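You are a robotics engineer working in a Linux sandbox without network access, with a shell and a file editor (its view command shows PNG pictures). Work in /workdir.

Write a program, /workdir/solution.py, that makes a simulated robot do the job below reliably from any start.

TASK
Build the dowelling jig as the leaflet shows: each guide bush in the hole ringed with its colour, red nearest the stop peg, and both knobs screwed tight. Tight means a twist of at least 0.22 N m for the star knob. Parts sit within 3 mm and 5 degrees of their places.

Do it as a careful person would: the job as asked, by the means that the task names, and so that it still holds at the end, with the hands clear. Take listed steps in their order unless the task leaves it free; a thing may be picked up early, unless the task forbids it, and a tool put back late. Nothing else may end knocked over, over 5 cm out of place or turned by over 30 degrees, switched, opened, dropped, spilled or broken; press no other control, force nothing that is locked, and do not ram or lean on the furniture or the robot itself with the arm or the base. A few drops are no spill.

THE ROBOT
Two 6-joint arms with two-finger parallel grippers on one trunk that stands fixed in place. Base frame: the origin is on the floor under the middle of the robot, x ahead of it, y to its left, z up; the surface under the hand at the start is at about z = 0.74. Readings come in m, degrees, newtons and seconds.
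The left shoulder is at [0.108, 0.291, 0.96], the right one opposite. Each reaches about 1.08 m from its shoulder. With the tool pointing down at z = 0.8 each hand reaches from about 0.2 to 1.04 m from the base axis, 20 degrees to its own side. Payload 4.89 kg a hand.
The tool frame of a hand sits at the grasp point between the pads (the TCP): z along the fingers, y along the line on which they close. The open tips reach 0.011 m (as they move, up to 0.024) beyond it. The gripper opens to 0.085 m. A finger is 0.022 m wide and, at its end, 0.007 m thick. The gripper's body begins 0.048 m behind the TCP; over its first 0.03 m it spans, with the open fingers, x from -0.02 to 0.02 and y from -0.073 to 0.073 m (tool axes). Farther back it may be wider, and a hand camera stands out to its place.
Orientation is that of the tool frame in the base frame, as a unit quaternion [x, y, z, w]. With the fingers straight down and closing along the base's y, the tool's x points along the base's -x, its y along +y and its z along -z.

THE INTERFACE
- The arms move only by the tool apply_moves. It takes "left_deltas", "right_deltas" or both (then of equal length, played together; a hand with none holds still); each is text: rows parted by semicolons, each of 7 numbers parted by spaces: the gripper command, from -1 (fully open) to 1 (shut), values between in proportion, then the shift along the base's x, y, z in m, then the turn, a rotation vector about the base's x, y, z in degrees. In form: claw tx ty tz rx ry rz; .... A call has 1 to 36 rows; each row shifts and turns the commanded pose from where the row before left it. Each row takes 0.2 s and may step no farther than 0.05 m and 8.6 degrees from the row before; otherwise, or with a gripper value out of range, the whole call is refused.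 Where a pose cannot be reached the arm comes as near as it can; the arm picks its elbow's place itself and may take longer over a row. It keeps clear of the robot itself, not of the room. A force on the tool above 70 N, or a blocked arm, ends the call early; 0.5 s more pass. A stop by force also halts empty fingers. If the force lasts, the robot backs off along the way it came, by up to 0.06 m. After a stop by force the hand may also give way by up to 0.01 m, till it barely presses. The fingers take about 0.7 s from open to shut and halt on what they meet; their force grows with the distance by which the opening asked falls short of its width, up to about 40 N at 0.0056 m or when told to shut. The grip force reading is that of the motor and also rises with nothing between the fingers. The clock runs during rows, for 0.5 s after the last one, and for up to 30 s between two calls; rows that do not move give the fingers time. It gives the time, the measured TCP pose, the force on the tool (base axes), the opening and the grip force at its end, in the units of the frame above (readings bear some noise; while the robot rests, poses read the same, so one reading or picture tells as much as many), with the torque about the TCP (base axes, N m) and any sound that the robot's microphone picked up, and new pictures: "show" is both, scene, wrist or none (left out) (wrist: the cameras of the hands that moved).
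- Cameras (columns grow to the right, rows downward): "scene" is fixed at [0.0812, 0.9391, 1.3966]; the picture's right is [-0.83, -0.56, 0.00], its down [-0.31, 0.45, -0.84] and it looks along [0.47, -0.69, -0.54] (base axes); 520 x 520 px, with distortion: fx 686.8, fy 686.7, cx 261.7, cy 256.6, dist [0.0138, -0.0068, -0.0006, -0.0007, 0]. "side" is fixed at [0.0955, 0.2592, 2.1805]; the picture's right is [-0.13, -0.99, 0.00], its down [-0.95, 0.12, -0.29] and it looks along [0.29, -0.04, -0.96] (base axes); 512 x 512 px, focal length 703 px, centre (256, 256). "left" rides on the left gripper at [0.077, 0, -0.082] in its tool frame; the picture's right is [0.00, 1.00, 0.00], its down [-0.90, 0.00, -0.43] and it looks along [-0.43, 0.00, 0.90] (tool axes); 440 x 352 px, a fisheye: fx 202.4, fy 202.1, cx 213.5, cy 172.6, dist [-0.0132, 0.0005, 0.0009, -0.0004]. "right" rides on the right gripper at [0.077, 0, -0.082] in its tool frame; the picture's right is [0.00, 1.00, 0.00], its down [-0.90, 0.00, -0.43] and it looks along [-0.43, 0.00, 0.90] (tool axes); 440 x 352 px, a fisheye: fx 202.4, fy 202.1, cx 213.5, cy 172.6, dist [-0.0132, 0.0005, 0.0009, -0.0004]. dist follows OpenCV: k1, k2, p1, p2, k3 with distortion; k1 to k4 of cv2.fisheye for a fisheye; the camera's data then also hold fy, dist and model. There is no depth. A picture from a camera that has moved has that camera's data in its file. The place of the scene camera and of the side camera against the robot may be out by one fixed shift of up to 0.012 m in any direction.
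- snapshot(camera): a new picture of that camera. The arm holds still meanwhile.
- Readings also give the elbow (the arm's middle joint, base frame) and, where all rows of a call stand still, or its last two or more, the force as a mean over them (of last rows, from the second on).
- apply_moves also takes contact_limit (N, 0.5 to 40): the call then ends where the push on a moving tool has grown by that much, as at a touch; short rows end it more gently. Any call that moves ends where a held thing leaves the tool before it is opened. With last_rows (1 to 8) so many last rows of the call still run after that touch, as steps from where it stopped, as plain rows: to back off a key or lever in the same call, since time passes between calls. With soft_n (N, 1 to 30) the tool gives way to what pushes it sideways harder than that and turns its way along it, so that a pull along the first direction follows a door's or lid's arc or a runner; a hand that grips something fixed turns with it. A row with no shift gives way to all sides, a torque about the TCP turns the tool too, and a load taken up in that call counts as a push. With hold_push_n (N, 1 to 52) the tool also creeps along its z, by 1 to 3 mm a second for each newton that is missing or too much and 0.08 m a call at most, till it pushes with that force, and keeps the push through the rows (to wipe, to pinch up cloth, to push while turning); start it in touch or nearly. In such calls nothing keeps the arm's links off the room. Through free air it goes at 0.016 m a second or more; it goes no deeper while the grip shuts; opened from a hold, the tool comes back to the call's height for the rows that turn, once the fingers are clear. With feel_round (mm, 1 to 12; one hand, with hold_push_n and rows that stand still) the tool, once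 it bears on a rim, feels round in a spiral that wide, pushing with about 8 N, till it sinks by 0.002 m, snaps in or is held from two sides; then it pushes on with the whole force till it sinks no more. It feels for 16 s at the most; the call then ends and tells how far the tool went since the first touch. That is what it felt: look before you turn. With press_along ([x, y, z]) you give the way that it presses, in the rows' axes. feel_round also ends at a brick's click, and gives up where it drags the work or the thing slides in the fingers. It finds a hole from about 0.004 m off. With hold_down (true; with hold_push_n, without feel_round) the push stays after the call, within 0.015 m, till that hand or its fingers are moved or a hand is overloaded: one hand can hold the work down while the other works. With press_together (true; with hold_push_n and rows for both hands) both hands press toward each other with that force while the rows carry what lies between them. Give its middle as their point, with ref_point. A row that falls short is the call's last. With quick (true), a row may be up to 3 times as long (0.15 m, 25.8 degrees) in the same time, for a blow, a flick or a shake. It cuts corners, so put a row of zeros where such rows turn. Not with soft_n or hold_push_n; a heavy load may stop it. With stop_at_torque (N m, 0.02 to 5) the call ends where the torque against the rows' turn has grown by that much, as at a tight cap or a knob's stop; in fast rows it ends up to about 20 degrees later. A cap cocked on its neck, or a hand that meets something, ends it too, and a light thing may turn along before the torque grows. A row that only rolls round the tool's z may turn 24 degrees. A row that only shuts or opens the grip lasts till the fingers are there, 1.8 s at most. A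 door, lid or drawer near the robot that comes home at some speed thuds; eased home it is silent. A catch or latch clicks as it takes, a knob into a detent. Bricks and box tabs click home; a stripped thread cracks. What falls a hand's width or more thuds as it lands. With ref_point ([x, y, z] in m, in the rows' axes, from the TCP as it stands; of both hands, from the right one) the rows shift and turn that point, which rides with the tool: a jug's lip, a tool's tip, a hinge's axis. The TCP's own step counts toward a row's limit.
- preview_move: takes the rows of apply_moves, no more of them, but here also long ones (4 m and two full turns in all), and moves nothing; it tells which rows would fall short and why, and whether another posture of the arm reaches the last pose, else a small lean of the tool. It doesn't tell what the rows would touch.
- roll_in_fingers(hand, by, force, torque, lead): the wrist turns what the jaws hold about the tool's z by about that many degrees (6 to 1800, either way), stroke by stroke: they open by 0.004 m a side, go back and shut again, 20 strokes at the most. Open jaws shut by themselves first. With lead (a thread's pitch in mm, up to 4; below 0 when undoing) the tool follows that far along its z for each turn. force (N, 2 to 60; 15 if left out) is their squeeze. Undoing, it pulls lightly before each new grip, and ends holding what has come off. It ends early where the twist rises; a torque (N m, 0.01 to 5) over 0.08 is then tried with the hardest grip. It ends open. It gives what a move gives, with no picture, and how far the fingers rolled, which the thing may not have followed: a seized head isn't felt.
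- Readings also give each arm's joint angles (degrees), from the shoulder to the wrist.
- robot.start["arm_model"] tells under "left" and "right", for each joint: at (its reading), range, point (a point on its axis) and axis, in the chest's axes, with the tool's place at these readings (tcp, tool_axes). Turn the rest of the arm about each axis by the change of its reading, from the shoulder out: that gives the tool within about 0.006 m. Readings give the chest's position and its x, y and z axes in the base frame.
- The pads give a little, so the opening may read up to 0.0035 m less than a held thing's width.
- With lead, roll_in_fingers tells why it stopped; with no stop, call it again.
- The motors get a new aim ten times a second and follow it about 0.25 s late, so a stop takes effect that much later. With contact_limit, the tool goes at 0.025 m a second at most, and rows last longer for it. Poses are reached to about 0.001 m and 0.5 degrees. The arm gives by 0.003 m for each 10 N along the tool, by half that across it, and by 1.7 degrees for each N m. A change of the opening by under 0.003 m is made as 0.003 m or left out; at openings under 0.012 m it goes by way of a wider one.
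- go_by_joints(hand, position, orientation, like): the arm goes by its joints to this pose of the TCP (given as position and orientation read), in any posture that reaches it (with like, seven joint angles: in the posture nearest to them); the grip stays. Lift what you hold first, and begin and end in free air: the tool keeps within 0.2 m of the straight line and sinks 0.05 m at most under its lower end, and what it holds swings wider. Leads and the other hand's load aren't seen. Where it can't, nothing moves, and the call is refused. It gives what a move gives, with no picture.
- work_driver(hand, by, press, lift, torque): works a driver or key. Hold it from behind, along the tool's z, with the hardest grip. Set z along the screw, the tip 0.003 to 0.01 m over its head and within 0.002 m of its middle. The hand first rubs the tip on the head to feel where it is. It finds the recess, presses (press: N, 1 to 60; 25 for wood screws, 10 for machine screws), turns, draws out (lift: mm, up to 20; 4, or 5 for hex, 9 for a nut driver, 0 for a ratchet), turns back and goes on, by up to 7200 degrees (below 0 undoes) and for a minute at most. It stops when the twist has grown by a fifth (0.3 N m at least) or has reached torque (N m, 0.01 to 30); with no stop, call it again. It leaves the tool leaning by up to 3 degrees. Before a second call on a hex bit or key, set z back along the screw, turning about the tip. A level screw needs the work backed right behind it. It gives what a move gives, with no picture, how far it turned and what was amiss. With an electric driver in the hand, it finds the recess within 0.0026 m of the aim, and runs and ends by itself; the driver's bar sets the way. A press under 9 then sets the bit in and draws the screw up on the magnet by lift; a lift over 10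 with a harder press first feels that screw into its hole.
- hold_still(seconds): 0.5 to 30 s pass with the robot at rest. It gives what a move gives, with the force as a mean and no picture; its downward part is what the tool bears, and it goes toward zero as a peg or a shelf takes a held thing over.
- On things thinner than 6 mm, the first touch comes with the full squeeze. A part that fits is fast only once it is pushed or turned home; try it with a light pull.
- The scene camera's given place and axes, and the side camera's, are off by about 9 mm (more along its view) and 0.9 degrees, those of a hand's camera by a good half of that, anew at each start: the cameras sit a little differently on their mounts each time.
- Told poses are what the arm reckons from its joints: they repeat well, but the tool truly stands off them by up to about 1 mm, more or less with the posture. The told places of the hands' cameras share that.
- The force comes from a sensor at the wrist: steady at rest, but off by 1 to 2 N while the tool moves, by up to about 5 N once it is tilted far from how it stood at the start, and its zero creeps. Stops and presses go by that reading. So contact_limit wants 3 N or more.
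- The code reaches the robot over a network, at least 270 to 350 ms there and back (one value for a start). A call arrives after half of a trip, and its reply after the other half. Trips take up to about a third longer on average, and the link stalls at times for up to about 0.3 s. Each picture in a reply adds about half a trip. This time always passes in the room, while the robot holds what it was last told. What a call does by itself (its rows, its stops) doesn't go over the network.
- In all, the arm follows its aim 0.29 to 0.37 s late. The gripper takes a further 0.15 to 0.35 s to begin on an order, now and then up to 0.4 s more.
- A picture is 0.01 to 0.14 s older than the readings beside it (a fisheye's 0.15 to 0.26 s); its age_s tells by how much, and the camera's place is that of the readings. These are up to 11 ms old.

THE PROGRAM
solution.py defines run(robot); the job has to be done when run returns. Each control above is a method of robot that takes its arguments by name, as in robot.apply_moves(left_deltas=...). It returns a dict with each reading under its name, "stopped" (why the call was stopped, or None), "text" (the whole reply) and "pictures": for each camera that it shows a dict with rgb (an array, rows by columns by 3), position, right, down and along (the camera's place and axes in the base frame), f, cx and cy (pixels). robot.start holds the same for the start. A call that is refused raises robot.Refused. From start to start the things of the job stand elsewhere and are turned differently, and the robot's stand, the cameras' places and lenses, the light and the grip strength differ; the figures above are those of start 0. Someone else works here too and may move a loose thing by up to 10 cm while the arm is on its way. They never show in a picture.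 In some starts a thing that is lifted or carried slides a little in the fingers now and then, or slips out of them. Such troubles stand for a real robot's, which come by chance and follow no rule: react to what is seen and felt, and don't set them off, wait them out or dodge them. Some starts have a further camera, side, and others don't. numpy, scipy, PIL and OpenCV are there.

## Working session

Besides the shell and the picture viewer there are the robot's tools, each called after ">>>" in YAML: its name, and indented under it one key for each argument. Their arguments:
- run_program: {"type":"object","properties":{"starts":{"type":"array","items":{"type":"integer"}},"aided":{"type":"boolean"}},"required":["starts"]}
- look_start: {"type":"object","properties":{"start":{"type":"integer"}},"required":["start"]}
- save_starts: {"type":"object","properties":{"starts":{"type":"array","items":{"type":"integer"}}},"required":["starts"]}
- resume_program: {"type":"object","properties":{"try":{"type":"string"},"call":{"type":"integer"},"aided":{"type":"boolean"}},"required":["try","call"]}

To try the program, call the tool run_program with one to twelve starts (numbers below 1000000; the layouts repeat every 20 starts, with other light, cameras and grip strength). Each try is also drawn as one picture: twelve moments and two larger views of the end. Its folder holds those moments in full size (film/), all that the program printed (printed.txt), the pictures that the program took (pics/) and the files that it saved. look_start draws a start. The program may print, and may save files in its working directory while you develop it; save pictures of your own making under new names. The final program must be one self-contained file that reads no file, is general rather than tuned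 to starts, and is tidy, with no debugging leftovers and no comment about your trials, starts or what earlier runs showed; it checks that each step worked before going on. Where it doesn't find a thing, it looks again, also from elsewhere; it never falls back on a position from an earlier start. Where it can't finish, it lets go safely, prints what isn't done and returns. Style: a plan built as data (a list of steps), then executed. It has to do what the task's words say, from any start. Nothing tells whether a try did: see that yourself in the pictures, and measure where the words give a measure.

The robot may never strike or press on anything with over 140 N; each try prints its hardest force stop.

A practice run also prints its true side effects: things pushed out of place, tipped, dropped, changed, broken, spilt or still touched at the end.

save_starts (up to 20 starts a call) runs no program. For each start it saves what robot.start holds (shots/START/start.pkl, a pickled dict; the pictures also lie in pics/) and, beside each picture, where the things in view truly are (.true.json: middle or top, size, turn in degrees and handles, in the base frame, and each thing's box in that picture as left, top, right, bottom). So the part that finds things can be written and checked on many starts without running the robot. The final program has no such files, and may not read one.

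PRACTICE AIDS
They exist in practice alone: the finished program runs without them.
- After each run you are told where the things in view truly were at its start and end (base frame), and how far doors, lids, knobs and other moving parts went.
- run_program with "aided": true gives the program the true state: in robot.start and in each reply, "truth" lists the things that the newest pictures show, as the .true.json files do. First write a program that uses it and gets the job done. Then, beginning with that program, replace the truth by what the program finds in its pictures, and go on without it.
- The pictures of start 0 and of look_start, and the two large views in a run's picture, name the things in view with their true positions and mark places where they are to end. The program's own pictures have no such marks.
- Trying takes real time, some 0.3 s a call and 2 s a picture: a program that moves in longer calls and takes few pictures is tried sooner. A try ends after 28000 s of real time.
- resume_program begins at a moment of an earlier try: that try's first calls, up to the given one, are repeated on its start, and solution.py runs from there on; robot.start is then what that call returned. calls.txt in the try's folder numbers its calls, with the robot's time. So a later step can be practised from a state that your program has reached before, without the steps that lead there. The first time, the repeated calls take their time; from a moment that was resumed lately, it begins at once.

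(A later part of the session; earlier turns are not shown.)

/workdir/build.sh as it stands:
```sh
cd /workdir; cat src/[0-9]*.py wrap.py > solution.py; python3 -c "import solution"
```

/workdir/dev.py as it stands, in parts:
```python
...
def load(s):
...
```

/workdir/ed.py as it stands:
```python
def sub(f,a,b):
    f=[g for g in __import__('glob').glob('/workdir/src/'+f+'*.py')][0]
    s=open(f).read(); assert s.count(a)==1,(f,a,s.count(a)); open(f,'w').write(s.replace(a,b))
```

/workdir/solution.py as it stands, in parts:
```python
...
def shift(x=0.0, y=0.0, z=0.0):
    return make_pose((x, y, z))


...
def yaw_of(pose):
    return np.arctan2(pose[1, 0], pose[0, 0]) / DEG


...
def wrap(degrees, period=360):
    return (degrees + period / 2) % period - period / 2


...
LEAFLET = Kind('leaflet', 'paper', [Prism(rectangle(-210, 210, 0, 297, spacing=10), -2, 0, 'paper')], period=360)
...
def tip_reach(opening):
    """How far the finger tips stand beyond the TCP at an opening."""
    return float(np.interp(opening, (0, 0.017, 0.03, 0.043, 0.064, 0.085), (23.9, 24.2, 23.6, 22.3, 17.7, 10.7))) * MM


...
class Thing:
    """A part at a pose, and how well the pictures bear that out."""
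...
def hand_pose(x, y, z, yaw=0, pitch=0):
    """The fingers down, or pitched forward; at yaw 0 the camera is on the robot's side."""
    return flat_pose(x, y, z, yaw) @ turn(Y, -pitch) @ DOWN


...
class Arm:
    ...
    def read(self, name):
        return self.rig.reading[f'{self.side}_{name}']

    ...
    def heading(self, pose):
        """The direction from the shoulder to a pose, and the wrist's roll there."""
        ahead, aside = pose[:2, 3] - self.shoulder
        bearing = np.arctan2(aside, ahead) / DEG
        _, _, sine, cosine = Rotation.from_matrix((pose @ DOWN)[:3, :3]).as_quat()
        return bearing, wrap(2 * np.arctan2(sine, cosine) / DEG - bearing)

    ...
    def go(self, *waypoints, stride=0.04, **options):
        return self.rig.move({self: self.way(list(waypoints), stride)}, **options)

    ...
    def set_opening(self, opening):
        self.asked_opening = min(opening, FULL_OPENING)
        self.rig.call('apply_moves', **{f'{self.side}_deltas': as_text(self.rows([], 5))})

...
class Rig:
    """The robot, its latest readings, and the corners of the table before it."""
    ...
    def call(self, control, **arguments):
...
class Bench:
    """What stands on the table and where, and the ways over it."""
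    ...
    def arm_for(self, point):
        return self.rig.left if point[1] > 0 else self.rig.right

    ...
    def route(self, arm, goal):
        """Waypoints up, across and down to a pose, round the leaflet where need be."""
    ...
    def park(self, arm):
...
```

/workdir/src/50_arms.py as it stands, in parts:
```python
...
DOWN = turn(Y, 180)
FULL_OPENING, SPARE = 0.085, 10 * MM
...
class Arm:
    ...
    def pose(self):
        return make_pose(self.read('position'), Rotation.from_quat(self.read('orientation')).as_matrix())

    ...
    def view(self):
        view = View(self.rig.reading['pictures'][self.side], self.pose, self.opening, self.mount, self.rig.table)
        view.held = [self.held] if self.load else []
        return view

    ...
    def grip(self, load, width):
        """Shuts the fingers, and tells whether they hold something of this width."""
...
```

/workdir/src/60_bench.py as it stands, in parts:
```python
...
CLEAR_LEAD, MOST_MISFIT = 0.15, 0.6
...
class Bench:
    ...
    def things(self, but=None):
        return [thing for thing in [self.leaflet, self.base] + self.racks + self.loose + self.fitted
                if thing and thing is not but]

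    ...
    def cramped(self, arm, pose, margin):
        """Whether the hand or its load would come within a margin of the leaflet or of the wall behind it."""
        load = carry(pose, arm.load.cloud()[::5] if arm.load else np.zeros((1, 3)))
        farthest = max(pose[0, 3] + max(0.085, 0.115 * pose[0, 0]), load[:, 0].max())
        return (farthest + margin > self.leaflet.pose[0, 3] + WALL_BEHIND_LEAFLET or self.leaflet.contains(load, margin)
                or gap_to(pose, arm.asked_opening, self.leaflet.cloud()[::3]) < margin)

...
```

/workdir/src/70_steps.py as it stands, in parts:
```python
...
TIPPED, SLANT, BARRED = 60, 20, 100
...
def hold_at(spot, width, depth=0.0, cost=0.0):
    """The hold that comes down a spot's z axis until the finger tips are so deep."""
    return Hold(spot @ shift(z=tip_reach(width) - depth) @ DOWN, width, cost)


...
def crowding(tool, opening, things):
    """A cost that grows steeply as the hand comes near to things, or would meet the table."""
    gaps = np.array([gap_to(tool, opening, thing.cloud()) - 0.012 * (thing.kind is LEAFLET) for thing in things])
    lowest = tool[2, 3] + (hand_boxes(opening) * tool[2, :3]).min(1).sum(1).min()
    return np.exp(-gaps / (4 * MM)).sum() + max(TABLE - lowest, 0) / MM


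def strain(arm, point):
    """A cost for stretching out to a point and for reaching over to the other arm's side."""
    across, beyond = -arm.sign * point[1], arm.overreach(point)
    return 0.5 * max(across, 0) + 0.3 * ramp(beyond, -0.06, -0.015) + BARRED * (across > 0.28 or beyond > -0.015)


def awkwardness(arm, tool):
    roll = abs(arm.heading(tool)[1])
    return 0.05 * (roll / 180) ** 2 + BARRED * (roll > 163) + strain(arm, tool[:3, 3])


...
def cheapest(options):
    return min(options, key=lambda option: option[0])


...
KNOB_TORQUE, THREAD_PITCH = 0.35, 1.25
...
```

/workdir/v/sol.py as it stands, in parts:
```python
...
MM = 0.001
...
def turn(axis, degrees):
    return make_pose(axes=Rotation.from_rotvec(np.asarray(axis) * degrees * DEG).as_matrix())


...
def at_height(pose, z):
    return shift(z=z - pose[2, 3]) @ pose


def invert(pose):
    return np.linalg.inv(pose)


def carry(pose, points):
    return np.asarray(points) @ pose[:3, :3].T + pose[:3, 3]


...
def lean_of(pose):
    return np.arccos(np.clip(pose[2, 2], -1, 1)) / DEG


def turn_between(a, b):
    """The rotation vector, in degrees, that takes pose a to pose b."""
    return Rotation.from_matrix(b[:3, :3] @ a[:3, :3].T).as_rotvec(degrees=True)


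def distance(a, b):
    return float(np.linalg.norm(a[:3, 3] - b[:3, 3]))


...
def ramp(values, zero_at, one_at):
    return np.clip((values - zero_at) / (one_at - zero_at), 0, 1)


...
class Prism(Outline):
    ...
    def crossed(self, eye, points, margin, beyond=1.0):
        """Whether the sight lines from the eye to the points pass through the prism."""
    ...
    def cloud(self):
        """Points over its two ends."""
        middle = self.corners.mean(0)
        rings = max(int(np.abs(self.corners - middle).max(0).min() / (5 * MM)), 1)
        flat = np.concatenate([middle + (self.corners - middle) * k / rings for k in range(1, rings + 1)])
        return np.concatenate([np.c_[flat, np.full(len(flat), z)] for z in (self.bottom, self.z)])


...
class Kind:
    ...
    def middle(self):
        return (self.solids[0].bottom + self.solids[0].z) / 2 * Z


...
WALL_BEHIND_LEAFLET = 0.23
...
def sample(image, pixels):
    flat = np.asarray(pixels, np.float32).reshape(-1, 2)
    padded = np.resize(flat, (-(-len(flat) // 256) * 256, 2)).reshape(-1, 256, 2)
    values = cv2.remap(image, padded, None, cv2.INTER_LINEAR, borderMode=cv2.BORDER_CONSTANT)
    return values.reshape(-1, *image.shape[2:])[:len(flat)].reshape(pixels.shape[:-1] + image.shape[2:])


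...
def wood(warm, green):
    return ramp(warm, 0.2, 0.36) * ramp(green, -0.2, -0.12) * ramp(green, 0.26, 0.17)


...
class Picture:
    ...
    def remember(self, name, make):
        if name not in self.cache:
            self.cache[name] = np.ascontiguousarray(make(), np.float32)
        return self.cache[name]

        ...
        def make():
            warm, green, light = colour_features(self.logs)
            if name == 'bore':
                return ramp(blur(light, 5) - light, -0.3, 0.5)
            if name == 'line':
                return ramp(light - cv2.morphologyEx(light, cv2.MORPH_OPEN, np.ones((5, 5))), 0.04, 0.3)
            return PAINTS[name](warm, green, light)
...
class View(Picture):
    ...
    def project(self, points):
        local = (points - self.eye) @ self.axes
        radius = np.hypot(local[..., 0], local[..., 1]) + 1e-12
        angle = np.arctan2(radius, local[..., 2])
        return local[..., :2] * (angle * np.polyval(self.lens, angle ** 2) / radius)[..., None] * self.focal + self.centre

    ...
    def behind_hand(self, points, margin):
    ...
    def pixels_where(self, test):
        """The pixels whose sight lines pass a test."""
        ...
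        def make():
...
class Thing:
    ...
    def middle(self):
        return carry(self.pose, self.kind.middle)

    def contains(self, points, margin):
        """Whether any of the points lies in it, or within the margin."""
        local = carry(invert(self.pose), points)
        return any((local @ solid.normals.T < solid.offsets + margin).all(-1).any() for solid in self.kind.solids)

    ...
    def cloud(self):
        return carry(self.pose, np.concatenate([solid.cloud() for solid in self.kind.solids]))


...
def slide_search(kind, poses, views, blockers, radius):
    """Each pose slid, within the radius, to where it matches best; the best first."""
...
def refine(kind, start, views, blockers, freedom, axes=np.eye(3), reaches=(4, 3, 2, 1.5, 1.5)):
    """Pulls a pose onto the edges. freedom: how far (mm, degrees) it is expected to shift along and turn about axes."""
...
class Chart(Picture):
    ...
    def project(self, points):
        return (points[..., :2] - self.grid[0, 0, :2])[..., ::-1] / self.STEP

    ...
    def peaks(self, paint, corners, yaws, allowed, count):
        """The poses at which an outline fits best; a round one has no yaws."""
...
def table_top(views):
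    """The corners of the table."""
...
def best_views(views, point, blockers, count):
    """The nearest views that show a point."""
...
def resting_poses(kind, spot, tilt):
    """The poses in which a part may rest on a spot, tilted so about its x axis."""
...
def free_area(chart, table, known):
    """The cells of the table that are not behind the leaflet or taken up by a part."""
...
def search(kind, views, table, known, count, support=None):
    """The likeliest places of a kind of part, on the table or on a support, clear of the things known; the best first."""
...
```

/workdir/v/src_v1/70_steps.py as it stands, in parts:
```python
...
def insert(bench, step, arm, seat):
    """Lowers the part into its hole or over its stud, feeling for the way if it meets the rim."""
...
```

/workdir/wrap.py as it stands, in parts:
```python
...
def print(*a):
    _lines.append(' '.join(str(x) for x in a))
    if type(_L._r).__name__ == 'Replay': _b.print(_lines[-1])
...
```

```bash
cd /workdir; grep -v "^  jig\|^  placed\|again\|^[a-z ]* \[(" runs/026_start145/out.txt | sed -n '/^GUIDE BAR/,/^FIRST KNOB/p' | cut -c1-200 | awk '!/hold cost/ || n++<30'; grep -v "^  jig\|^  placed\|again\|^[a-z ]* \[(" runs/026_start142/out.txt | sed -n '/^SECOND SPACER/,/^GUIDE/p' | cut -c1-200 | awk '!/hold cost/ || n++<3'
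```

```text
GUIDE BAR 183 807.7
  hold cost -8.00 left -46 [16.84 -0.   28.48] 48
  seen 0.72 [ 0.52 -0.31] 0
  seen 0.82 [ 0.41 -0.07] 0
  at [0.18 0.39 0.92] None
  grip 0.038 44.3
Trouble: the guide bar is held aslant.
  DROP stopped in row 8 (left hand): the held thing left the tool; the commanded pose is now the measured one [636.27 296.56 923.01]
Trouble: the guide bar slipped out of the fingers.
FOUND guide bar 0.66 [651.28 302.95 749.  ] 0 put [636.27 296.56 923.01] 6 true [(array([651., 303., 749.]), 0)]
  hold cost 0.13 left 149 [-25.    0.   26.3] 48
  seen 0.74 [-0.26 -0.07] 0
  seen 0.81 [-0.01  0.1 ] 0
  at [-0.7  -0.58  0.65] None
  grip 0.038 44.6
  load 0.79 [-1.63  0.73  2.65] [0.05 2.27 0.18] 0.038
  load 0.82 [-0.1   0.39  0.25] [ 0.02  0.27 -0.22] 0.038
  lowered [0.04 0.49 0.48] [-0.01  0.21 -0.02] [-0.8, 1.7, 4.1] 0.02 0.038 []
  lowered [0.02 0.37 0.34] [ 0.23  0.3  -0.1 ] [0.1, 0.4, 7.3] 0.01 0.038 []
  pushed [0.03 0.55 0.28] [-0.01  0.21 -0.11] [-2.3, 2.9, 11.7] 0.02 0.038 []
RED BUSH 220 959.8
  hold cost -8.00 right -13 [-8.31 -2.23 42.21] 29
  seen 0.88 [-0.01  0.95] 0
  seen 0.92 [0.65 0.26] 0
  at [-0.6  -0.42 -0.2 ] None
  grip 0.0189 45.1
Trouble: the red bush is held aslant.
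FOUND red bush 0.8 [541.18 -52.64 760.  ] 0 put [540.67 -51.04 759.98] 0 true [(array([541., -52., 753.]), 0)]
  hold cost 0.00 right 16 [ 0.    0.   40.11] 29
  seen 0.86 [-0.19  0.5 ] 0
  seen 0.92 [-0.12  0.07] 0
  at [0.15 0.1  0.51] None
  grip 0.0189 44.8
  load 0.83 [-0.07  0.22 -0.18] [ 0.01 -0.01  0.  ] 0.0189
  load 0.80 [-0.04 -0.18 -0.  ] [-0.01  0.   -0.  ] 0.0189
  lowered [ 0.29  0.64 -0.49] [ 0.02 -0.06 -0.04] [-0.8, -0.3, 3.3] -0.01 0.0189 []
  lowered [ 0.29  0.64 -0.49] [ 0.02 -0.06 -0.04] [-1.0, -0.8, 4.9] -0.01 0.0189 []
  pushed [ 0.35  0.77 -0.49] [ 0.07 -0.17 -0.04] [-3.1, -2.2, 12.5] -0.01 0.0189 []
YELLOW BUSH 260 1109.8
  hold cost -8.00 right -15 [-8.56  0.   42.08] 32
  seen 0.97 [0.8  0.19] 0
  seen 0.90 [0.29 0.46] 0
  at [ 0.06  0.29 -0.05] None
  grip 0.0216 45.0
Trouble: the yellow bush is held aslant.
FOUND yellow bush 0.98 [ 539.73 -142.62  760.  ] 0 put [ 539.86 -141.19  759.79] 0 true [(array([ 540., -142.,  753.]), 0)]
  hold cost 0.00 right -4 [ 0.    0.   39.97] 32
  seen 0.98 [0.35 0.15] 0
  seen 0.94 [-0.17  0.21] 0
  at [ 0.28  0.13 -0.23] None
  grip 0.0221 44.9
  load 0.89 [-0.06  0.1   1.26] [ 0.01 -0.    0.  ] 0.0221
  load 0.85 [-0.01 -0.03 -0.21] [-0.   -0.01 -0.  ] 0.0221
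  lowered [ 0.04 -0.09 -1.05] [-0.01 -0.24 -0.01] [-0.1, -0.3, 0.2] -0.01 0.0221 []
  pushed [ 0.6  -0.49 -1.75] [-0.26 -0.28 -0.01] [-3.0, -1.2, 12.7] -0.04 0.0221 []
BLUE BUSH 299 1261.6
  hold cost -8.00 left 2 [-7.37  4.26 41.95] 35
  seen 0.87 [0.98 0.03] 0
  seen 0.91 [ 0.37 -0.12] 0
  at [-0.45  0.27 -0.22] None
  grip 0.0248 45.0
Trouble: the blue bush is held aslant.
FOUND blue bush 0.87 [541.13   5.94 760.  ] 0 put [540.01   8.01 760.21] 0 true [(array([540.,   6., 753.]), 0)]
  hold cost 0.00 right -4 [ 0.    0.   39.83] 35
  seen 0.89 [-1.36  0.3 ] 0
  seen 0.92 [0.12 0.07] 0
  at [-0.49  0.4   0.43] None
  grip 0.0248 44.4
  DROP stopped in row 4 (right hand): the held thing left the tool; the commanded pose is now the measured one [539.03   6.48 895.6 ]
Trouble: the blue bush slipped out of the fingers.
FOUND blue bush 0.86 [541.09   6.75 760.  ] 0 put [539.03   6.48 895.6 ] 0 true [(array([540.,   7., 753.]), 0)]
  hold cost 0.00 right -5 [ 0.    0.   39.83] 35
  seen 0.90 [-0.87  0.15] 0
  seen 0.93 [0.04 0.25] 0
  at [ 0.11  0.13 -0.07] None
  grip 0.0248 44.8
  load 0.71 [-0.07  0.09 -0.14] [ 0.01  0.   -0.  ] 0.0248
  load 0.62 [-0.06 -0.01  0.46] [ 0. -0. -0.] 0.0248
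  lowered [-0.25  0.19 -0.92] [-0.1   0.02  0.13] [0.4, -1.0, 2.9] -0.01 0.0248 []
  pushed [-0.07  0.01 -1.02] [-0.21  0.04  0.13] [-1.2, -1.5, 11.5] -0.01 0.0248 []
FIRST WASHER 362 1519.8
  hold cost -8.00 right -11 [-8.21  2.2  20.9 ] 36
  seen 0.49 [ 1.82 -0.3 ] 0
  seen 0.70 [-0.99  0.53] 0
  at [-0.72 -0.18 -0.37] None
  grip 0.0252 44.5
Trouble: the first washer is held aslant.
FOUND washer 0.91 [ 480.01 -233.96  741.5 ] 0 put [ 479.77 -232.4   745.89] 0 true [(array([ 480., -233.,  741.]), 0), (array([ 520., -387.,  763.]), 0)]
  hold cost 0.74 right 6 [ 0.    0.   22.28] 36
  seen 0.95 [0.18 0.56] 0
  seen 0.94 [0.33 0.02] 0
  at [-0.5  -0.36 -0.92] stopped in row 4 (right hand): the force on the tool changed by as muc
  grip 0.026 44.5
  load 0.51 [0.13 0.14 1.41] [ 0.   -0.04  0.  ] 0.026
  load 0.72 [-0.05 -0.03 -0.63] [0.   0.01 0.  ] 0.026
  lowered [-0.18  0.07  7.2 ] [-0.04  0.18  0.36] [0.9, -1.0, 0.8] 0.01 0.026 []
SECOND WASHER 406 1722.7
  hold cost -8.00 right -2 [ 8.21 -2.2  20.9 ] 36
  seen 0.87 [-0.87  0.21] 0
  seen 0.62 [ 0.82 -0.11] 0
  at [ 0.38  0.25 -0.39] None
  grip 0.0252 44.4
Trouble: the second washer is held aslant.
FOUND washer 0.9 [ 479.94 -248.63  741.5 ] 0 put [ 480.03 -247.92  746.42] 0 true [(array([704.,  44., 817.]), 0), (array([ 480., -248.,  741.]), 0)]
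  hold cost 0.72 right -37 [ 0.    0.   22.28] 36
  seen 0.96 [ 0.57 -0.2 ] 0
  seen 0.94 [-0.09  0.53] 0
  at [ 0.69  0.17 -0.62] stopped in row 4 (right hand): the force on the tool changed by as muc
  grip 0.0252 44.8
  load 0.70 [ 0.06 -0.03  1.05] [ 0.   -0.01  0.  ] 0.0252
  load 0.56 [ 0.09 -0.03  0.39] [ 0.   -0.04  0.  ] 0.0252
  lowered [0.06 0.12 7.67] [-0.09  0.16  0.26] [1.1, -0.5, 0.4] 0.0 0.0252 []
FIRST KNOB 450 1921.7
SECOND SPACER 142 648.6
  hold cost -8.00 right 5 [ 8.15 -2.18 47.73] 40
  seen 0.83 [-0.46  0.36] 0
  seen 0.01 [9.14 9.18] 0
Trouble: the spacer is not where it was.
FOUND spacer 0.79 [ 437.43 -335.39  756.75] 0 put [ 400.25 -393.48  756.75] 0 true [(array([ 528., -116.,  781.]), 0), (array([ 437., -336.,  757.]), 0)]
  hold cost 0.00 right -7 [ 0.   0.  45.6] 40
  seen 0.77 [-0.   -0.15] 0
  seen 0.68 [0.34 0.33] 0
  at [ 0.08 -0.73 -0.3 ] None
  grip 0.0292 33.7
  load 0.83 [-0.03  0.07  0.09] [ 0.02 -0.06 -0.01] 0.0292
  load 0.76 [-0.02 -0.02  0.69] [ 0.   -0.1  -0.04] 0.0292
  lowered [ 0.29 -0.41  3.25] [-0.19 -0.35  0.11] [-1.2, 1.6, -0.2] 0.0 0.0292 []
GUIDE BAR 177 812.0
```

```bash
cd /workdir; tail -5 runs/014_start108/calls.txt | cut -c1-200; tail -22 runs/014_start108/out.txt | cut -c1-250; tail -3 runs/014_start114/out.txt | cut -c1-200;  cat > chaos9.py <<'E'


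# ---- dev: measure how tight the knobs are after a finished job
def _run(robot):
    bench = Bench(Rig(robot)); rig = bench.rig
    bench.leaflet = Thing(LEAFLET, shift(1.0, 0, 0.74))
    def truth():
        T = robot.snapshot(camera='scene')['truth']
        return [t for t in T if 'base' in t['name']][0], [t for t in T if 'knob' in t['name']]
    base, knobs = truth()
    for k in sorted(knobs, key=lambda k: k['centre'][1]):
        arm = bench.arm_for(k['centre']); bench.park(arm.other)
        base, now = truth(); k = min(now, key=lambda t: np.linalg.norm(np.subtract(t['centre'], k['centre'])))
        yaw = wrap(k['yaw'] - arm.heading(shift(*k['centre']))[0], 60) + arm.heading(shift(*k['centre']))[0]
        tool = hand_pose(*k['centre'][:2], k['centre'][2] - 0.011 + 0.0035 + tip_reach(0.036), yaw)
        arm.asked_opening = 0.052
        arm.go(*bench.route(arm, shift(z=0.03) @ tool)); arm.go(tool, stride=0.004, contact_limit=5)
        arm.set_opening(0); arm.go(rest=4)
        def state(r):
            T = r['truth']; b = [t for t in T if 'base' in t['name']]; n = [t for t in T if 'knob' in t['name'] and np.linalg.norm(np.subtract(t['centre'], k['centre'])) < 0.03]
            return [t['yaw'] for t in b], [t['yaw'] for t in n]
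        print('knob', k['centre'], arm.opening, arm.read('wrist_torque'))
        for i in range(14):
            r = rig.call('apply_moves', show='wrist', **{arm.side + '_deltas': '1 0 0 0 0 0 -0.5; 1 0 0 0 0 0 0; 1 0 0 0 0 0 0'})
            print('  ', round(yaw_of(arm.pose), 2), arm.read('wrist_torque')[2], state(r))
            if abs(arm.read('wrist_torque')[2]) > 0.36: break
        arm.set_opening(0.052); bench.park(arm)
    print('done')
E
cat src/[0-9]*.py wrap.py chaos9.py > solution.py; python3 -c "import solution"
```

```text
194 914.4 s roll_in_fingers
195 962.4 s roll_in_fingers
196 966.7 s apply_moves
197 971.5 s apply_moves
198 977.2 s apply_moves
  seen 0.48 [ 0.28 -0.19] 0
  at [-0.32 -0.11 -0.2 ] None
  grip 0.0397 22.2
Trouble: the star knob could not be gripped.
star knob [(0.69, array([ 479.17, -356.57,  754.75]), 0)]
  hold cost 0.00 right 36
  seen 0.69 [-0.3   0.08] 0
  seen 0.58 [-0.3  -0.18] 0
  at [-0.1   0.15 -0.4 ] None
  grip 0.0355 22.2
  load 0.61 [0.1  0.01 5.06] [ 0.   -0.07  0.01] 0.0355
  jig 0.58 [ 0.1  -0.49] -0.41
  load 0.48 [ 0.12 -0.06  0.36] [-0.01 -0.06  0.19] 0.0355
  jig 0.58 [0.05 0.18] 0.04
  lowered [-0.43  0.38  5.9 ] [-0.14 -0.05 -0.18] [0.7, -0.3, 1.1] 0.03 0.0355 ['stopped in rowthe tool changed by as much as was a']
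  lowered [-0.43  0.38  5.9 ] [-0.14 -0.05 -0.18] [1.0, -0.5, 1.4] 0.03 0.0355 ['stopped in rowthe tool changed by as much as was a']
  rolled [707.6  80.4 861.3] ['strokes: 7'] : 1000.
  rolled [707.9  80.3 859.3] ['strokes: 6'] : 900.0
  rolled [708.4  80.  858.5] ['stopped: the twist at the wrist rose to the torque asked for'] : 380.0
  jig 0.58 [ 0.6  -0.32] -0.21
  placed 0.48 [-0.56  0.73 -0.92] 1.3
The jig is built.
Trouble: no star knob is to be seen.
Stopped, as the second knob could not be fitted.
Not done: second knob
```

>>> resume_program:
  try: "014_start108"
  call: 198
  aided: true

```text
start 108: the program ran to its end; ended at 1044 s after 32 calls; force stops 0; side effects: none; picture: runs/027_start108/film.png
truly, at the start (base frame, m): black jig base middle [0.609, 0.102, 0.787], turned -14.0 degrees; stop peg middle [0.715, 0.229, 0.758], turned 178.0 degrees; cherry fence middle [0.365, 0.105, 0.759], turned -84.0 degrees; red guide bush middle [0.675, -0.048, 0.753], turned 52.0 degrees; yellow guide bush middle [0.581, 0.335, 0.753], turned 145.0 degrees; blue guide bush middle [0.517, 0.374, 0.753], turned 48.0 degrees; maple guide bar middle [0.698, 0.452, 0.749], turned 70.0 degrees; walnut spacer middle [0.549, -0.107, 0.757], turned -32.0 degrees; wide washer middle [0.47, -0.173, 0.763], turned -90.0 degrees; walnut spacer middle [0.634, -0.135, 0.757], turned 93.0 degrees; wide washer middle [0.47, -0.237, 0.763], turned -90.0 degrees; star knob middle [0.434, -0.106, 0.751], turned -23.0 degrees; star knob middle [0.48, -0.356, 0.751], turned -94.0 degrees
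truly, at the end (base frame, m): black jig base middle [0.603, 0.099, 0.787], turned -22.0 degrees; stop peg middle [0.542, 0.141, 0.768], turned -128.0 degrees; cherry fence middle [0.622, 0.145, 0.771], turned -22.0 degrees; red guide bush middle [0.569, 0.134, 0.814], turned 45.0 degrees; yellow guide bush middle [0.611, 0.117, 0.814], turned 33.0 degrees; blue guide bush middle [0.652, 0.1, 0.814], turned 11.0 degrees; maple guide bar middle [0.61, 0.117, 0.807], turned -22.0 degrees; walnut spacer middle [0.513, 0.157, 0.781], turned 23.0 degrees; wide washer middle [0.513, 0.157, 0.817], turned -127.0 degrees; walnut spacer middle [0.707, 0.078, 0.781], turned 141.0 degrees; wide washer middle [0.707, 0.077, 0.817], turned -97.0 degrees; star knob middle [0.513, 0.157, 0.83], turned -171.0 degrees; star knob middle [0.707, 0.078, 0.83], turned 85.0 degrees
done
```

```bash
cd /workdir; cat runs/027_start108/out.txt; python3 - <<'E'
import pickle
L=pickle.load(open('runs/026_start142/log.pkl','rb'))
for n,k,r in L:
    if n=='roll_in_fingers': print([l for l in r['text'].split('\n') if not l.startswith(('left','right','chest','truth'))], r['left_wrist_torque'], r['right_wrist_torque'])
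E
```

```text
knob [0.708, 0.08, 0.83] 0.0352 [-0.08, -0.06, 0.19]
   148.9 0.32 ([-20.0], [89.0])
   148.57 0.32 ([-20.0], [89.0])
   147.95 0.33 ([-20.0], [88.0])
   147.23 0.25 ([-20.0], [88.0])
   146.65 0.3 ([-21.0], [87.0])
   146.65 0.3 ([-21.0], [87.0])
   146.06 0.25 ([-21.0], [87.0])
   145.45 0.35 ([-21.0], [86.0])
   144.94 0.37 ([-21.0], [86.0])
knob [0.513, 0.156, 0.83] 0.0355 [0.28, -0.06, -0.06]
   131.48 0.22 ([-21.0], [-168.0])
   131.33 0.33 ([-21.0], [-169.0])
   130.97 0.29 ([-22.0], [-169.0])
   130.31 0.29 ([-22.0], [-169.0])
   130.1 0.34 ([-22.0], [-170.0])
   129.59 0.32 ([-22.0], [-170.0])
   128.97 0.35 ([-22.0], [-171.0])
   128.41 0.42 ([-22.0], [-171.0])
done
['t: 2115.6', 'fingers rolled: 1030.0', 'strokes: 7'] [0.07, 0.05, 0.0] [-0.24, -0.2, 0.01]
['t: 2181.5', 'fingers rolled: 900.0', 'strokes: 6'] [0.09, 0.08, -0.01] [-0.25, -0.19, 0.02]
['t: 2218.4', 'fingers rolled: 253.0', 'strokes: 4', 'stopped: the twist at the wrist rose to the torque asked for'] [0.07, 0.12, -0.01] [-0.29, -0.19, 0.01]
['t: 2478.5', 'fingers rolled: 1020.0', 'strokes: 7'] [-0.04, 0.14, 0.01] [-0.28, -0.2, 0.01]
['t: 2545.2', 'fingers rolled: 900.0', 'strokes: 6'] [0.0, 0.21, 0.0] [-0.36, -0.25, 0.01]
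['t: 2582.6', 'fingers rolled: 254.0', 'strokes: 4', 'stopped: the twist at the wrist rose to the torque asked for'] [0.02, 0.21, 0.0] [-0.3, -0.22, 0.01]
```

```bash
cd /workdir; cat > /tmp/e4.py <<'E'
import sys; sys.path.insert(0,'/workdir')
from ed import sub
sub('70', ", show='wrist')  # DEV show", ")")
sub('70', ", show='both')  # DEV show", ")")
sub('70', '''    for cost, arm, hold, opening in sorted(options, key=lambda option: option[0]):
        print(f'  hold cost {cost:.2f}', arm.side,''', '''    for _, arm, hold, opening in sorted(options, key=lambda option: option[0]):
        print(f'  hold cost {_:.2f}', arm.side,''')
E
python3 /tmp/e4.py
cat > final.sh <<'E'
cd /workdir; cat src/[0-9]*.py | grep -v '# DEV$' | python3 -c "
import sys,re
open('solution.py','w').write(re.sub(r'\n{4,}', '\n\n\n', sys.stdin.read()))"
python3 -c "import solution"; cp solution.py final_copy.py
E
cat > lint.py <<'E'
import ast,re,sys,collections
s=open('/workdir/solution.py').read(); t=ast.parse(s)
print('lines',s.count('\n'),'DEV' in s,'long:',[(i+1,len(l)) for i,l in enumerate(s.split('\n')) if len(l)>120])
loads=collections.Counter(n.id for n in ast.walk(t) if isinstance(n,ast.Name) and isinstance(n.ctx,ast.Load))
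attrs=collections.Counter(n.attr for n in ast.walk(t) if isinstance(n,ast.Attribute) and isinstance(n.ctx,ast.Load))
for n in ast.walk(t):
    if isinstance(n,(ast.FunctionDef,ast.ClassDef)) and not n.name.startswith('__') and not loads[n.name] and not attrs[n.name]: print('unused def',n.name)
    if isinstance(n,ast.Attribute) and isinstance(n.ctx,ast.Store) and not attrs[n.attr]: print('unused attr',n.attr)
    if isinstance(n,ast.FunctionDef):
        l={m.id for m in ast.walk(n) if isinstance(m,ast.Name) and isinstance(m.ctx,ast.Load)}
        for m in ast.walk(n):
            if isinstance(m,ast.Name) and isinstance(m.ctx,ast.Store) and m.id not in l and m.id!='_': print('unused var',n.name,m.id)
        for a in n.args.args:
            if a.arg not in l and a.arg!='self': print('unused arg',n.name,a.arg)
for n in t.body:
    if isinstance(n,ast.Assign):
        for m in ast.walk(n):
            if isinstance(m,ast.Name) and isinstance(m.ctx,ast.Store) and not loads[m.id]: print('unused global',m.id)
    if isinstance(n,(ast.Import,ast.ImportFrom)):
        for a in n.names:
            if not loads[a.asname or a.name]: print('unused import',a.name)
import builtins
defined={m.id for m in ast.walk(t) if isinstance(m,ast.Name) and isinstance(m.ctx,ast.Store)}|{n.name for n in ast.walk(t) if isinstance(n,(ast.FunctionDef,ast.ClassDef,ast.ExceptHandler))}|{a.arg for a in ast.walk(t) if isinstance(a,ast.arg)}|{a.asname or a.name for a in ast.walk(t) if isinstance(a,ast.alias)}|set(dir(builtins))
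print('undefined',[k for k in loads if k not in defined])
E
bash final.sh; python3 lint.py; awk 'length>120 {print FILENAME":"FNR": "$0}' src/*.py | grep -v "# DEV"
```

```text
lines 1659 False long: [(283, 122), (288, 128), (335, 121), (360, 122), (393, 121), (425, 125), (661, 122), (669, 121), (683, 130), (697, 125), (701, 131), (721, 123), (768, 122), (772, 122), (778, 127), (780, 123), (892, 122), (1088, 124), (1097, 127), (1146, 136), (1236, 124), (1245, 141), (1339, 122), (1341, 136), (1374, 129), (1394, 129), (1469, 129), (1496, 127), (1530, 121), (1538, 133), (1619, 124)]
unused def run
undefined []
src/20_views.py:33:     'pale': lambda warm, green, light: wood(warm + 0.2 * np.maximum(light, 0), green) * ramp(light + 7 * green, 0.0, 0.3),
src/20_views.py:38:     'slate': lambda warm, green, light: ramp(warm - 0.3 * light, 0.02, 0.16) * ramp(light, 0.35, 0.15) * ramp(warm, 0.45, 0.33),
src/20_views.py:85:     """A picture of a hand's fisheye camera, with the camera's and the tool's poses, and the table's corners if known."""
src/20_views.py:110:         return local[..., :2] * (angle * np.polyval(self.lens, angle ** 2) / radius)[..., None] * self.focal + self.centre
src/20_views.py:143:         return self.remember('clear', lambda: self.pixels_where(lambda rays: ~self.behind_hand(self.eye + rays, 6 * MM)))
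src/20_views.py:175:             best = (best + np.stack([sharpness[rows, best + k] for k in (-1, 0, 1)]).argmax(0) - 1).clip(1, len(offsets) - 2)
src/40_finding.py:73:         hidden = any(solid.crossed(carry(invert(other.pose), view.eye), carry(invert(other.pose), point[None]), 0, 0.9)[0]
src/40_finding.py:81:     fit = refine(LEAFLET, pose, views, [], (20, 20, 0.1, 3, 0.1, 4), turn(Z, yaw_of(pose))[:3, :3], reaches=(8, 6, 4, 3))
src/40_finding.py:96:         yaws = [yaw_of(spot) + end + skew for end in (0, 180)[:1 + (kind.period == 360 or tilt == 90)] for skew in (-3, -1, 1, 3)]
src/40_finding.py:110:         for guess in slide_search(kind, resting_poses(kind, spot, tilt), views, blockers, (16 if kind.long else 8) * MM)[:2]:
src/40_finding.py:114:                 fit.match -= doubt + 0.04 * (tilt == 90) + 0.2 * ramp(abs(afloat), 3 * MM, 12 * MM) * (afloat < 0 or not kind.long)
src/40_finding.py:134:     """The thing as new views show it, within a centimetre of where it was. It may have risen (mm) and tipped (degrees)."""
src/40_finding.py:181:     """The likeliest places of a kind of part, on the table or on a support, clear of the things known; the best first."""
src/40_finding.py:185:     allowed = free_area(chart, table, [other for other in known if not support or other.cloud()[:, 2].max() > level + MM])
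src/40_finding.py:191:         spots = [at_height(spot, level) for spot in chart.peaks(kind.paint, top.corners, range(0, 180, 4), allowed, count + 4)]
src/40_finding.py:193:         glances = [slide_search(kind, [at_height(spot, level)], best_views(views, spot[:3, 3], known, 4), known, 6 * MM)[0]
src/50_arms.py:103:         return [shift(*mix[:3]) @ turn(mix[3:6], 1) @ turn(Z, mix[6]) @ DOWN for mix in np.linspace(*ends, count + 1)[1:]]
src/60_bench.py:114:         fits = [fit for sought, deck in places for fit in search(sought, views, self.rig.table, self.things(), count, deck)]
src/60_bench.py:124:         doubtful = [fit for fit in rivals if unsure and fit.match < weakest + CLEAR_LEAD or anywhere or lean_of(fit.pose) > 20]
src/60_bench.py:175:         self.rig.table = np.minimum(table_top(views), (self.leaflet.pose[0, 3] + WALL_BEHIND_LEAFLET - 0.11, np.inf)).astype(np.float32)
src/70_steps.py:29:     return [hold_at(turn(Z, yaw) @ shift(z=tips), span, cost=(span - kind.width) / (3 * MM)) for yaw, span in spans.items()]
src/70_steps.py:38:         return [hold_at(shift(x * MM, 0, kind.middle[2]) @ facing @ turn(Z, yaw), width, depth * MM, 0.4 * (abs(x) > 45) + 0.3 * (depth < 9))
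src/70_steps.py:132:         now, opening = cheapest([(crowding(tool, hold.width + spare, around) + 0.15 * (spare < SPARE), hold.width + spare)
src/70_steps.py:134:         now += sum(distance(tool, failed) < 5 * MM and np.linalg.norm(turn_between(tool, failed)) < 40 for failed in bench.failed_grips)
src/70_steps.py:170:     if np.linalg.norm(miss) > 3 * MM or not arm.grip(Thing(part.kind, shift(*miss * (1, 0, 1)) @ invert(hold.pose)), hold.width):
src/70_steps.py:190:     freedom, reaches = ((2, 0.4, 1.5, 0.3, 3, 1), (5, 3, 2, 1.5)) if kind.long else ((0.5, 0.4, 2.5, 0.3, 0.5, 3), (2, 1.5, 1.5))
src/70_steps.py:277:     """Lowers the part into its hole or over its stud, feeling for the way if it meets the rim, as one end of a long part may."""
src/70_steps.py:306:         text = arm.rig.call('roll_in_fingers', hand=arm.side, by=1800, force=15, torque=KNOB_TORQUE, lead=THREAD_PITCH)['text']
src/70_steps.py:342:     """Sets what the hand holds down on a free piece of the table that both arms reach, and gives it as it was let go."""
src/70_steps.py:350:         taken = inset < 0.05 or bench.cramped(arm, tool, 0.02) or any(thing.contains(spot + cloud, 0.02) for thing in bench.things())
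src/80_plan.py:71:     A lost part is looked for. If a part fails to go in the jig is looked for, and the second time the part is gripped anew.
```

```bash
cd /workdir; cat > /tmp/e5.py <<'E'
import sys; sys.path.insert(0,'/workdir')
from ed import sub
sub('20', """    'pale': lambda warm, green, light: wood(warm + 0.2 * np.maximum(light, 0), green) * ramp(light + 7 * green, 0.0, 0.3),
""", """    'pale': lambda warm, green, light: wood(warm + 0.2 * np.maximum(light, 0), green) * ramp(light + 7 * green, 0, 0.3),
""")
sub('20', """    'slate': lambda warm, green, light: ramp(warm - 0.3 * light, 0.02, 0.16) * ramp(light, 0.35, 0.15) * ramp(warm, 0.45, 0.33),
""", """    'slate': lambda warm, green, light: (ramp(warm - 0.3 * light, 0.02, 0.16) * ramp(light, 0.35, 0.15)
                                         * ramp(warm, 0.45, 0.33)),
""")
sub('20', '''"""A picture of a hand's fisheye camera, with the camera's and the tool's poses, and the table's corners if known."""''',
 '''"""A picture of a hand's fisheye camera, with its pose and the tool's, and the table's corners if known."""''')
sub('20', """        return local[..., :2] * (angle * np.polyval(self.lens, angle ** 2) / radius)[..., None] * self.focal + self.centre
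""", """        scale = angle * np.polyval(self.lens, angle ** 2) / radius
        return local[..., :2] * scale[..., None] * self.focal + self.centre
""")
sub('20', """        return self.remember('clear', lambda: self.pixels_where(lambda rays: ~self.behind_hand(self.eye + rays, 6 * MM)))
""", """        def make():
            return self.pixels_where(lambda rays: ~self.behind_hand(self.eye + rays, 6 * MM))
        return self.remember('clear', make)
""")
sub('20', """            best = (best + np.stack([sharpness[rows, best + k] for k in (-1, 0, 1)]).argmax(0) - 1).clip(1, len(offsets) - 2)
""", """            uphill = np.stack([sharpness[rows, best + k] for k in (-1, 0, 1)]).argmax(0) - 1
            best = (best + uphill).clip(1, len(offsets) - 2)
""")
sub('40', """        hidden = any(solid.crossed(carry(invert(other.pose), view.eye), carry(invert(other.pose), point[None]), 0, 0.9)[0]
                     for other in blockers for solid in other.kind.solids)
        return sample(view.clear, view.project(point[None]))[0] > 0.99 and not hidden
""", """        hidden = any(other.hides(view.eye, point[None], 0, 0.9)[0] for other in blockers)
        return sample(view.clear, view.project(point[None]))[0] > 0.99 and not hidden
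""")
sub('30', """    def clashes(self, others):""", '''    def hides(self, eye, points, margin, share):
        """Whether it stands, give or take the margin, in the first share of the way from the eye to each point."""
        local = invert(self.pose)
        eye, points = carry(local, eye), carry(local, points)
        return np.any([solid.crossed(eye, points, margin, share) for solid in self.kind.solids], axis=0)

    def clashes(self, others):''')
sub('30', """        local = invert(other.pose)
        for solid in other.kind.solids:
            keep &= ~solid.crossed(carry(local, view.eye), carry(local, points), MM, 0.97)
""", """        keep &= ~other.hides(view.eye, points, MM, 0.97)
""")
sub('40', """    views = best_views(views, pose[:3, 3], [], 6)
    fit = refine(LEAFLET, pose, views, [], (20, 20, 0.1, 3, 0.1, 4), turn(Z, yaw_of(pose))[:3, :3], reaches=(8, 6, 4, 3))
""", """    views, axes = best_views(views, pose[:3, 3], [], 6), turn(Z, yaw_of(pose))[:3, :3]
    fit = refine(LEAFLET, pose, views, [], (20, 20, 0.1, 3, 0.1, 4), axes, reaches=(8, 6, 4, 3))
""")
sub('40', """        yaws = [yaw_of(spot) + end + skew for end in (0, 180)[:1 + (kind.period == 360 or tilt == 90)] for skew in (-3, -1, 1, 3)]
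""", """        ends = (0, 180) if kind.period == 360 or tilt == 90 else (0,)
        yaws = [yaw_of(spot) + end + skew for end in ends for skew in (-3, -1, 1, 3)]
""")
sub('40', """    fits = []
    for tilt in kind.tilts:
        for guess in slide_search(kind, resting_poses(kind, spot, tilt), views, blockers, (16 if kind.long else 8) * MM)[:2]:
""", """    radius = (16 if kind.long else 8) * MM
    fits = []
    for tilt in kind.tilts:
        for guess in slide_search(kind, resting_poses(kind, spot, tilt), views, blockers, radius)[:2]:
""")
sub('40', """                fit.match -= doubt + 0.04 * (tilt == 90) + 0.2 * ramp(abs(afloat), 3 * MM, 12 * MM) * (afloat < 0 or not kind.long)
""", """                unlikely = ramp(abs(afloat), 3 * MM, 12 * MM) * (afloat < 0 or not kind.long)
                fit.match -= doubt + 0.04 * (tilt == 90) + 0.2 * unlikely
""")
sub('40', '''"""The thing as new views show it, within a centimetre of where it was. It may have risen (mm) and tipped (degrees)."""''',
 '''"""The thing as new views show it, within 1 cm of where it was. It may have risen (mm) and tipped (degrees)."""''')
sub('40', '''"""The likeliest places of a kind of part, on the table or on a support, clear of the things known; the best first."""''',
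 '''"""The likeliest places of a kind of part, on the table or a support, clear of known things; the best first."""''')
sub('40', """    allowed = free_area(chart, table, [other for other in known if not support or other.cloud()[:, 2].max() > level + MM])
""", """    in_the_way = [other for other in known if not support or other.cloud()[:, 2].max() > level + MM]
    allowed = free_area(chart, table, in_the_way)
""")
sub('40', """        spots = [at_height(spot, level) for spot in chart.peaks(kind.paint, top.corners, range(0, 180, 4), allowed, count + 4)]
    else:
        glances = [slide_search(kind, [at_height(spot, level)], best_views(views, spot[:3, 3], known, 4), known, 6 * MM)[0]
                   for spot in chart.peaks(kind.paint, top.corners, [], allowed, 30)]
""", """        peaks = chart.peaks(kind.paint, top.corners, range(0, 180, 4), allowed, count + 4)
        spots = [at_height(peak, level) for peak in peaks]
    else:
        glances = []
        for peak in chart.peaks(kind.paint, top.corners, [], allowed, 30):
            nearest = best_views(views, peak[:3, 3], known, 4)
            glances += slide_search(kind, [at_height(peak, level)], nearest, known, 6 * MM)
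""")
sub('50', """        return [shift(*mix[:3]) @ turn(mix[3:6], 1) @ turn(Z, mix[6]) @ DOWN for mix in np.linspace(*ends, count + 1)[1:]]
""", """        mixes = np.linspace(*ends, count + 1)[1:]
        return [shift(*mix[:3]) @ turn(mix[3:6], 1) @ turn(Z, mix[6]) @ DOWN for mix in mixes]
""")
sub('60', """        fits = [fit for sought, deck in places for fit in search(sought, views, self.rig.table, self.things(), count, deck)]
""", """        fits = [fit for sought, deck in places
                for fit in search(sought, views, self.rig.table, self.things(), count, deck)]
""")
sub('60', """        doubtful = [fit for fit in rivals if unsure and fit.match < weakest + CLEAR_LEAD or anywhere or lean_of(fit.pose) > 20]
""", """        doubtful = [fit for fit in rivals
                    if (unsure and fit.match < weakest + CLEAR_LEAD) or anywhere or lean_of(fit.pose) > 20]
""")
sub('60', """        self.rig.table = np.minimum(table_top(views), (self.leaflet.pose[0, 3] + WALL_BEHIND_LEAFLET - 0.11, np.inf)).astype(np.float32)
""", """        far_edge = self.leaflet.pose[0, 3] + TABLE_BEHIND_LEAFLET
        self.rig.table = np.minimum(table_top(views), (far_edge, np.inf)).astype(np.float32)
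""")
sub('10', "WALL_BEHIND_LEAFLET = 0.23", "TABLE_BEHIND_LEAFLET, WALL_BEHIND_LEAFLET = 0.12, 0.23")
sub('70', """    return [hold_at(turn(Z, yaw) @ shift(z=tips), span, cost=(span - kind.width) / (3 * MM)) for yaw, span in spans.items()]
""", """    return [hold_at(turn(Z, yaw) @ shift(z=tips), span, cost=(span - kind.width) / (3 * MM))
            for yaw, span in spans.items()]
""")
sub('70', """        return [hold_at(shift(x * MM, 0, kind.middle[2]) @ facing @ turn(Z, yaw), width, depth * MM, 0.4 * (abs(x) > 45) + 0.3 * (depth < 9))
                for x in (-97, -45, 45, 97) for yaw in (0, 180) for depth in (9, 1)[not lying:]]
""", """        return [hold_at(shift(x * MM, 0, kind.middle[2]) @ facing @ turn(Z, yaw), width, depth * MM,
                        cost=0.4 * (abs(x) > 45) + 0.3 * (depth < 9))
                for x in (-97, -45, 45, 97) for yaw in (0, 180) for depth in ((9, 1) if lying else (1,))]
""")
sub('70', """        now, opening = cheapest([(crowding(tool, hold.width + spare, around) + 0.15 * (spare < SPARE), hold.width + spare)
                                 for spare in (SPARE, SPARE / 2)])
        now += sum(distance(tool, failed) < 5 * MM and np.linalg.norm(turn_between(tool, failed)) < 40 for failed in bench.failed_grips)
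""", """        now, opening = cheapest([(crowding(tool, hold.width + spare, around) + cost, hold.width + spare)
                                 for spare, cost in ((SPARE, 0), (SPARE / 2, 0.15))])
        now += sum(distance(tool, failed) < 5 * MM and np.linalg.norm(turn_between(tool, failed)) < 40
                   for failed in bench.failed_grips)
""")
sub('70', """    if np.linalg.norm(miss) > 3 * MM or not arm.grip(Thing(part.kind, shift(*miss * (1, 0, 1)) @ invert(hold.pose)), hold.width):
""", """    load = Thing(part.kind, shift(miss[0], 0, miss[2]) @ invert(hold.pose))
    if np.linalg.norm(miss) > 3 * MM or not arm.grip(load, hold.width):
""")
sub('70', """    freedom, reaches = ((2, 0.4, 1.5, 0.3, 3, 1), (5, 3, 2, 1.5)) if kind.long else ((0.5, 0.4, 2.5, 0.3, 0.5, 3), (2, 1.5, 1.5))
    seen = refine(kind, guess, [view], [], freedom, axes, reaches)
""", """    if kind.long:
        seen = refine(kind, guess, [view], [], (2, 0.4, 1.5, 0.3, 3, 1), axes, reaches=(5, 3, 2, 1.5))
    else:
        seen = refine(kind, guess, [view], [], (0.5, 0.4, 2.5, 0.3, 0.5, 3), axes, reaches=(2, 1.5, 1.5))
""")
sub('70', '''"""Lowers the part into its hole or over its stud, feeling for the way if it meets the rim, as one end of a long part may."""''',
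 '''"""Lowers the part into its hole or over its stud, feeling for the way if it, or one end of it, meets the rim."""''')
sub('70', """        text = arm.rig.call('roll_in_fingers', hand=arm.side, by=1800, force=15, torque=KNOB_TORQUE, lead=THREAD_PITCH)['text']
""", """        text = arm.rig.call('roll_in_fingers', hand=arm.side, by=1800, force=15, torque=KNOB_TORQUE,
                            lead=THREAD_PITCH)['text']
""")
sub('70', '''"""Sets what the hand holds down on a free piece of the table that both arms reach, and gives it as it was let go."""''',
 '''"""Sets the hand's load down on a free piece of the table that both arms reach, and gives it as it was let go."""''')
sub('70', """        taken = inset < 0.05 or bench.cramped(arm, tool, 0.02) or any(thing.contains(spot + cloud, 0.02) for thing in bench.things())
        options.append((BARRED * taken + crowding(tool, arm.opening + SPARE, bench.things()) + awkwardness(arm, tool)
                        + min(strain(arm.other, spot), 2) + distance(tool, arm.pose), tool))
""", """        taken = any(thing.contains(spot + cloud, 0.02) for thing in bench.things())
        cost = BARRED * (taken or inset < 0.05 or bench.cramped(arm, tool, 0.02)) + awkwardness(arm, tool)
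        cost += crowding(tool, arm.opening + SPARE, bench.things()) + min(strain(arm.other, spot), 2)
        options.append((cost + distance(tool, arm.pose), tool))
""")
sub('80', """    A lost part is looked for. If a part fails to go in the jig is looked for, and the second time the part is gripped anew.
""", """    A lost part is looked for. If a part fails to go in, the jig is looked for; the second time, the part is set down
    and gripped anew.
""")
E
python3 /tmp/e5.py; bash final.sh; python3 lint.py; bash build.sh; cat src/80_plan.py | sed -n 40,125p; cat t4.sh; sed -n 1,40p t4.py
```

```text
lines 1687 False long: []
unused def run
undefined []
    *(in_hole(kind, RINGS[kind.paint][0], STUD_Y, BAR_TOP) for kind in (RED, YELLOW, BLUE)),
    *(on_stud(f'{which} washer', WASHER, slip_on, x, BAR_TOP, short=7) for which, x in STUDS.items()),
    *(on_stud(f'{which} knob', KNOB, screw_tight, x, BAR_TOP + WASHER_HEIGHT) for which, x in STUDS.items()),
]


def put_in(bench, step):
    """Takes a step's part, or goes on with it if it is in a hand, and puts it in its place. Tells which arm did."""
    rig = bench.rig
    if not rig.holder:
        take_hold(bench, step)
        seat = bench.base.pose @ step.seat
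        if step.kind is KNOB and distance(rig.holder.held.pose, seat) < step.entry - 4 * MM:
            arm = rig.holder
            screw_tight(step, arm, seat)
            return arm
        lift(rig.holder)
    if abs(slant_of(rig.holder.load)) > SLANT / 2:
        raise Misheld(f'the {step.name} is held aslant')
    if lean_of(DOWN @ rig.holder.load.pose) > TIPPED:
        hand_over(bench, rig.holder)
    arm = rig.holder
    if strain(arm.other, over_seat(bench, step)) < BARRED < strain(arm, over_seat(bench, step)):
        doubt_hold(bench, step, 'is in the hand that is too far from its place')
    step.action(step, arm, line_up(bench, step, arm))
    return arm


def carry_out(bench, step):
    """Does a step and checks it.

    A lost part is looked for. If a part fails to go in, the jig is looked for; the second time, the part is set down
    and gripped anew.
    """
    lost, placed_by, misfits, stuck = None, None, 0, False
    for _ in range(ATTEMPTS):
        try:
            if stuck:
                bench.park_both()
            if misfits >= 2:
                lost, misfits = put_away(bench, bench.rig.holder), 0
            elif misfits:
                bench.find_jig()
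            if lost:
                bench.find_again(lost)
                lost = None
            placed_by = placed_by or put_in(bench, step)
            return check_seated(bench, step, placed_by)
        except Trouble as trouble:
            print(f'Trouble: {trouble}.')
            stuck = isinstance(trouble, Stuck)
            misfits += {Misfit: 1, Misheld: 2}.get(type(trouble), 0)
            if isinstance(trouble, Lost):
                lost, placed_by, misfits = trouble.thing, None, 0
    raise Trouble(f'the {step.name} could not be fitted')


def run(robot):
    bench, to_do = Bench(Rig(robot)), list(PLAN)
    try:
        bench.survey([step.kind for step in PLAN])
        while to_do:
            print(to_do[0].name.upper(), len(robot.log), bench.rig.reading['t'])  # DEV
            carry_out(bench, to_do[0])
            to_do.pop(0)
    except (Trouble, robot.Refused) as trouble:
        print(f'Stopped, as {trouble}.')
    try:
        while bench.rig.holder:
            put_away(bench, bench.rig.holder)
        bench.park_both()
    except (Trouble, robot.Refused) as trouble:
        print(f'The hands could not be cleared, as {trouble}.')
    print('Not done: ' + ', '.join(step.name for step in to_do) if to_do else 'The jig is built.')
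(OMP_NUM_THREADS=1 python3 t4.py 009_start4{0,2,3,6} > v/o1.txt 2>&1 & sleep 2; OMP_NUM_THREADS=1 python3 t4.py 009_start{48,54,57,58} > v/o2.txt 2>&1; wait); cat v/o1.txt v/o2.txt
from dev import *
sol.print=lambda *a:0
INV={v:k for k,v in KIND.items()}
for s in sys.argv[1:]:
    V,T,_,_=load2(s)
    t0=time.time()
    lf=fit_leaflet(find_leaflet(V[:2]).pose,V); tab=np.minimum(TAB[0],(lf.pose[0,3]+0.12,9)).astype(np.float32); sol.print=lambda *a:0
    t=[t for t in T if 'leaflet' in t['name']][0]
    c=carry(flat_pose(*lf.pose[:3,3],yaw_of(lf.pose)),[0,0.096,0])
    out=f"{s} leaf {lf.match:.2f} d{(c[:2]-t['centre'][:2])/MM} sl{lean_of(lf.pose):.0f}"
    known=[lf]
    for k,n in((BASE,1),(BAR,1),(FENCE,1),(RED,1),(YELLOW,1),(BLUE,1),(WASHER,2),(SPACER,2),(KNOB,2),(PEG,1)):
        F=search(k,V,tab,known,n); known+=F[:n]
        if k is BLUE:
            R=find_racks(V,tab,known); known+=R; out+=' racks'+str([tuple(int(x) for x in np.ptp(r.kind.solids[0].corners,axis=0)/MM) for r in R])
        out+=' '+k.name[:4]
        for f in F[:n]:
            c=carry(f.pose,[0,0,max(s.z for s in k.solids)/2])
            t=min([t for t in T if t['name']==INV[k]],key=lambda t:np.linalg.norm(c-t['centre']))
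            e=np.linalg.norm(c-t['centre'])/MM; dl=abs(lean_of(f.pose)-t['tilt']); dy=abs(wrap(yaw_of(f.pose)-t['yaw'],k.period)) if k.period else 0
            out+=f" {f.match:.2f}"+(f"!!(e{e:.0f} l{lean_of(f.pose):.0f}/{t['tilt']} y{dy:.0f} {c})" if e>3 or dl>6 or dy>4 else '')
        out+=f"/{F[n].match:.2f}" if len(F)>n else '/-'
        if k is not FENCE and len(F)>n and F[n].match>0.42: out+=str(F[n].middle[:2])
    print(out,f'{time.time()-t0:.0f}s',flush=True)
```

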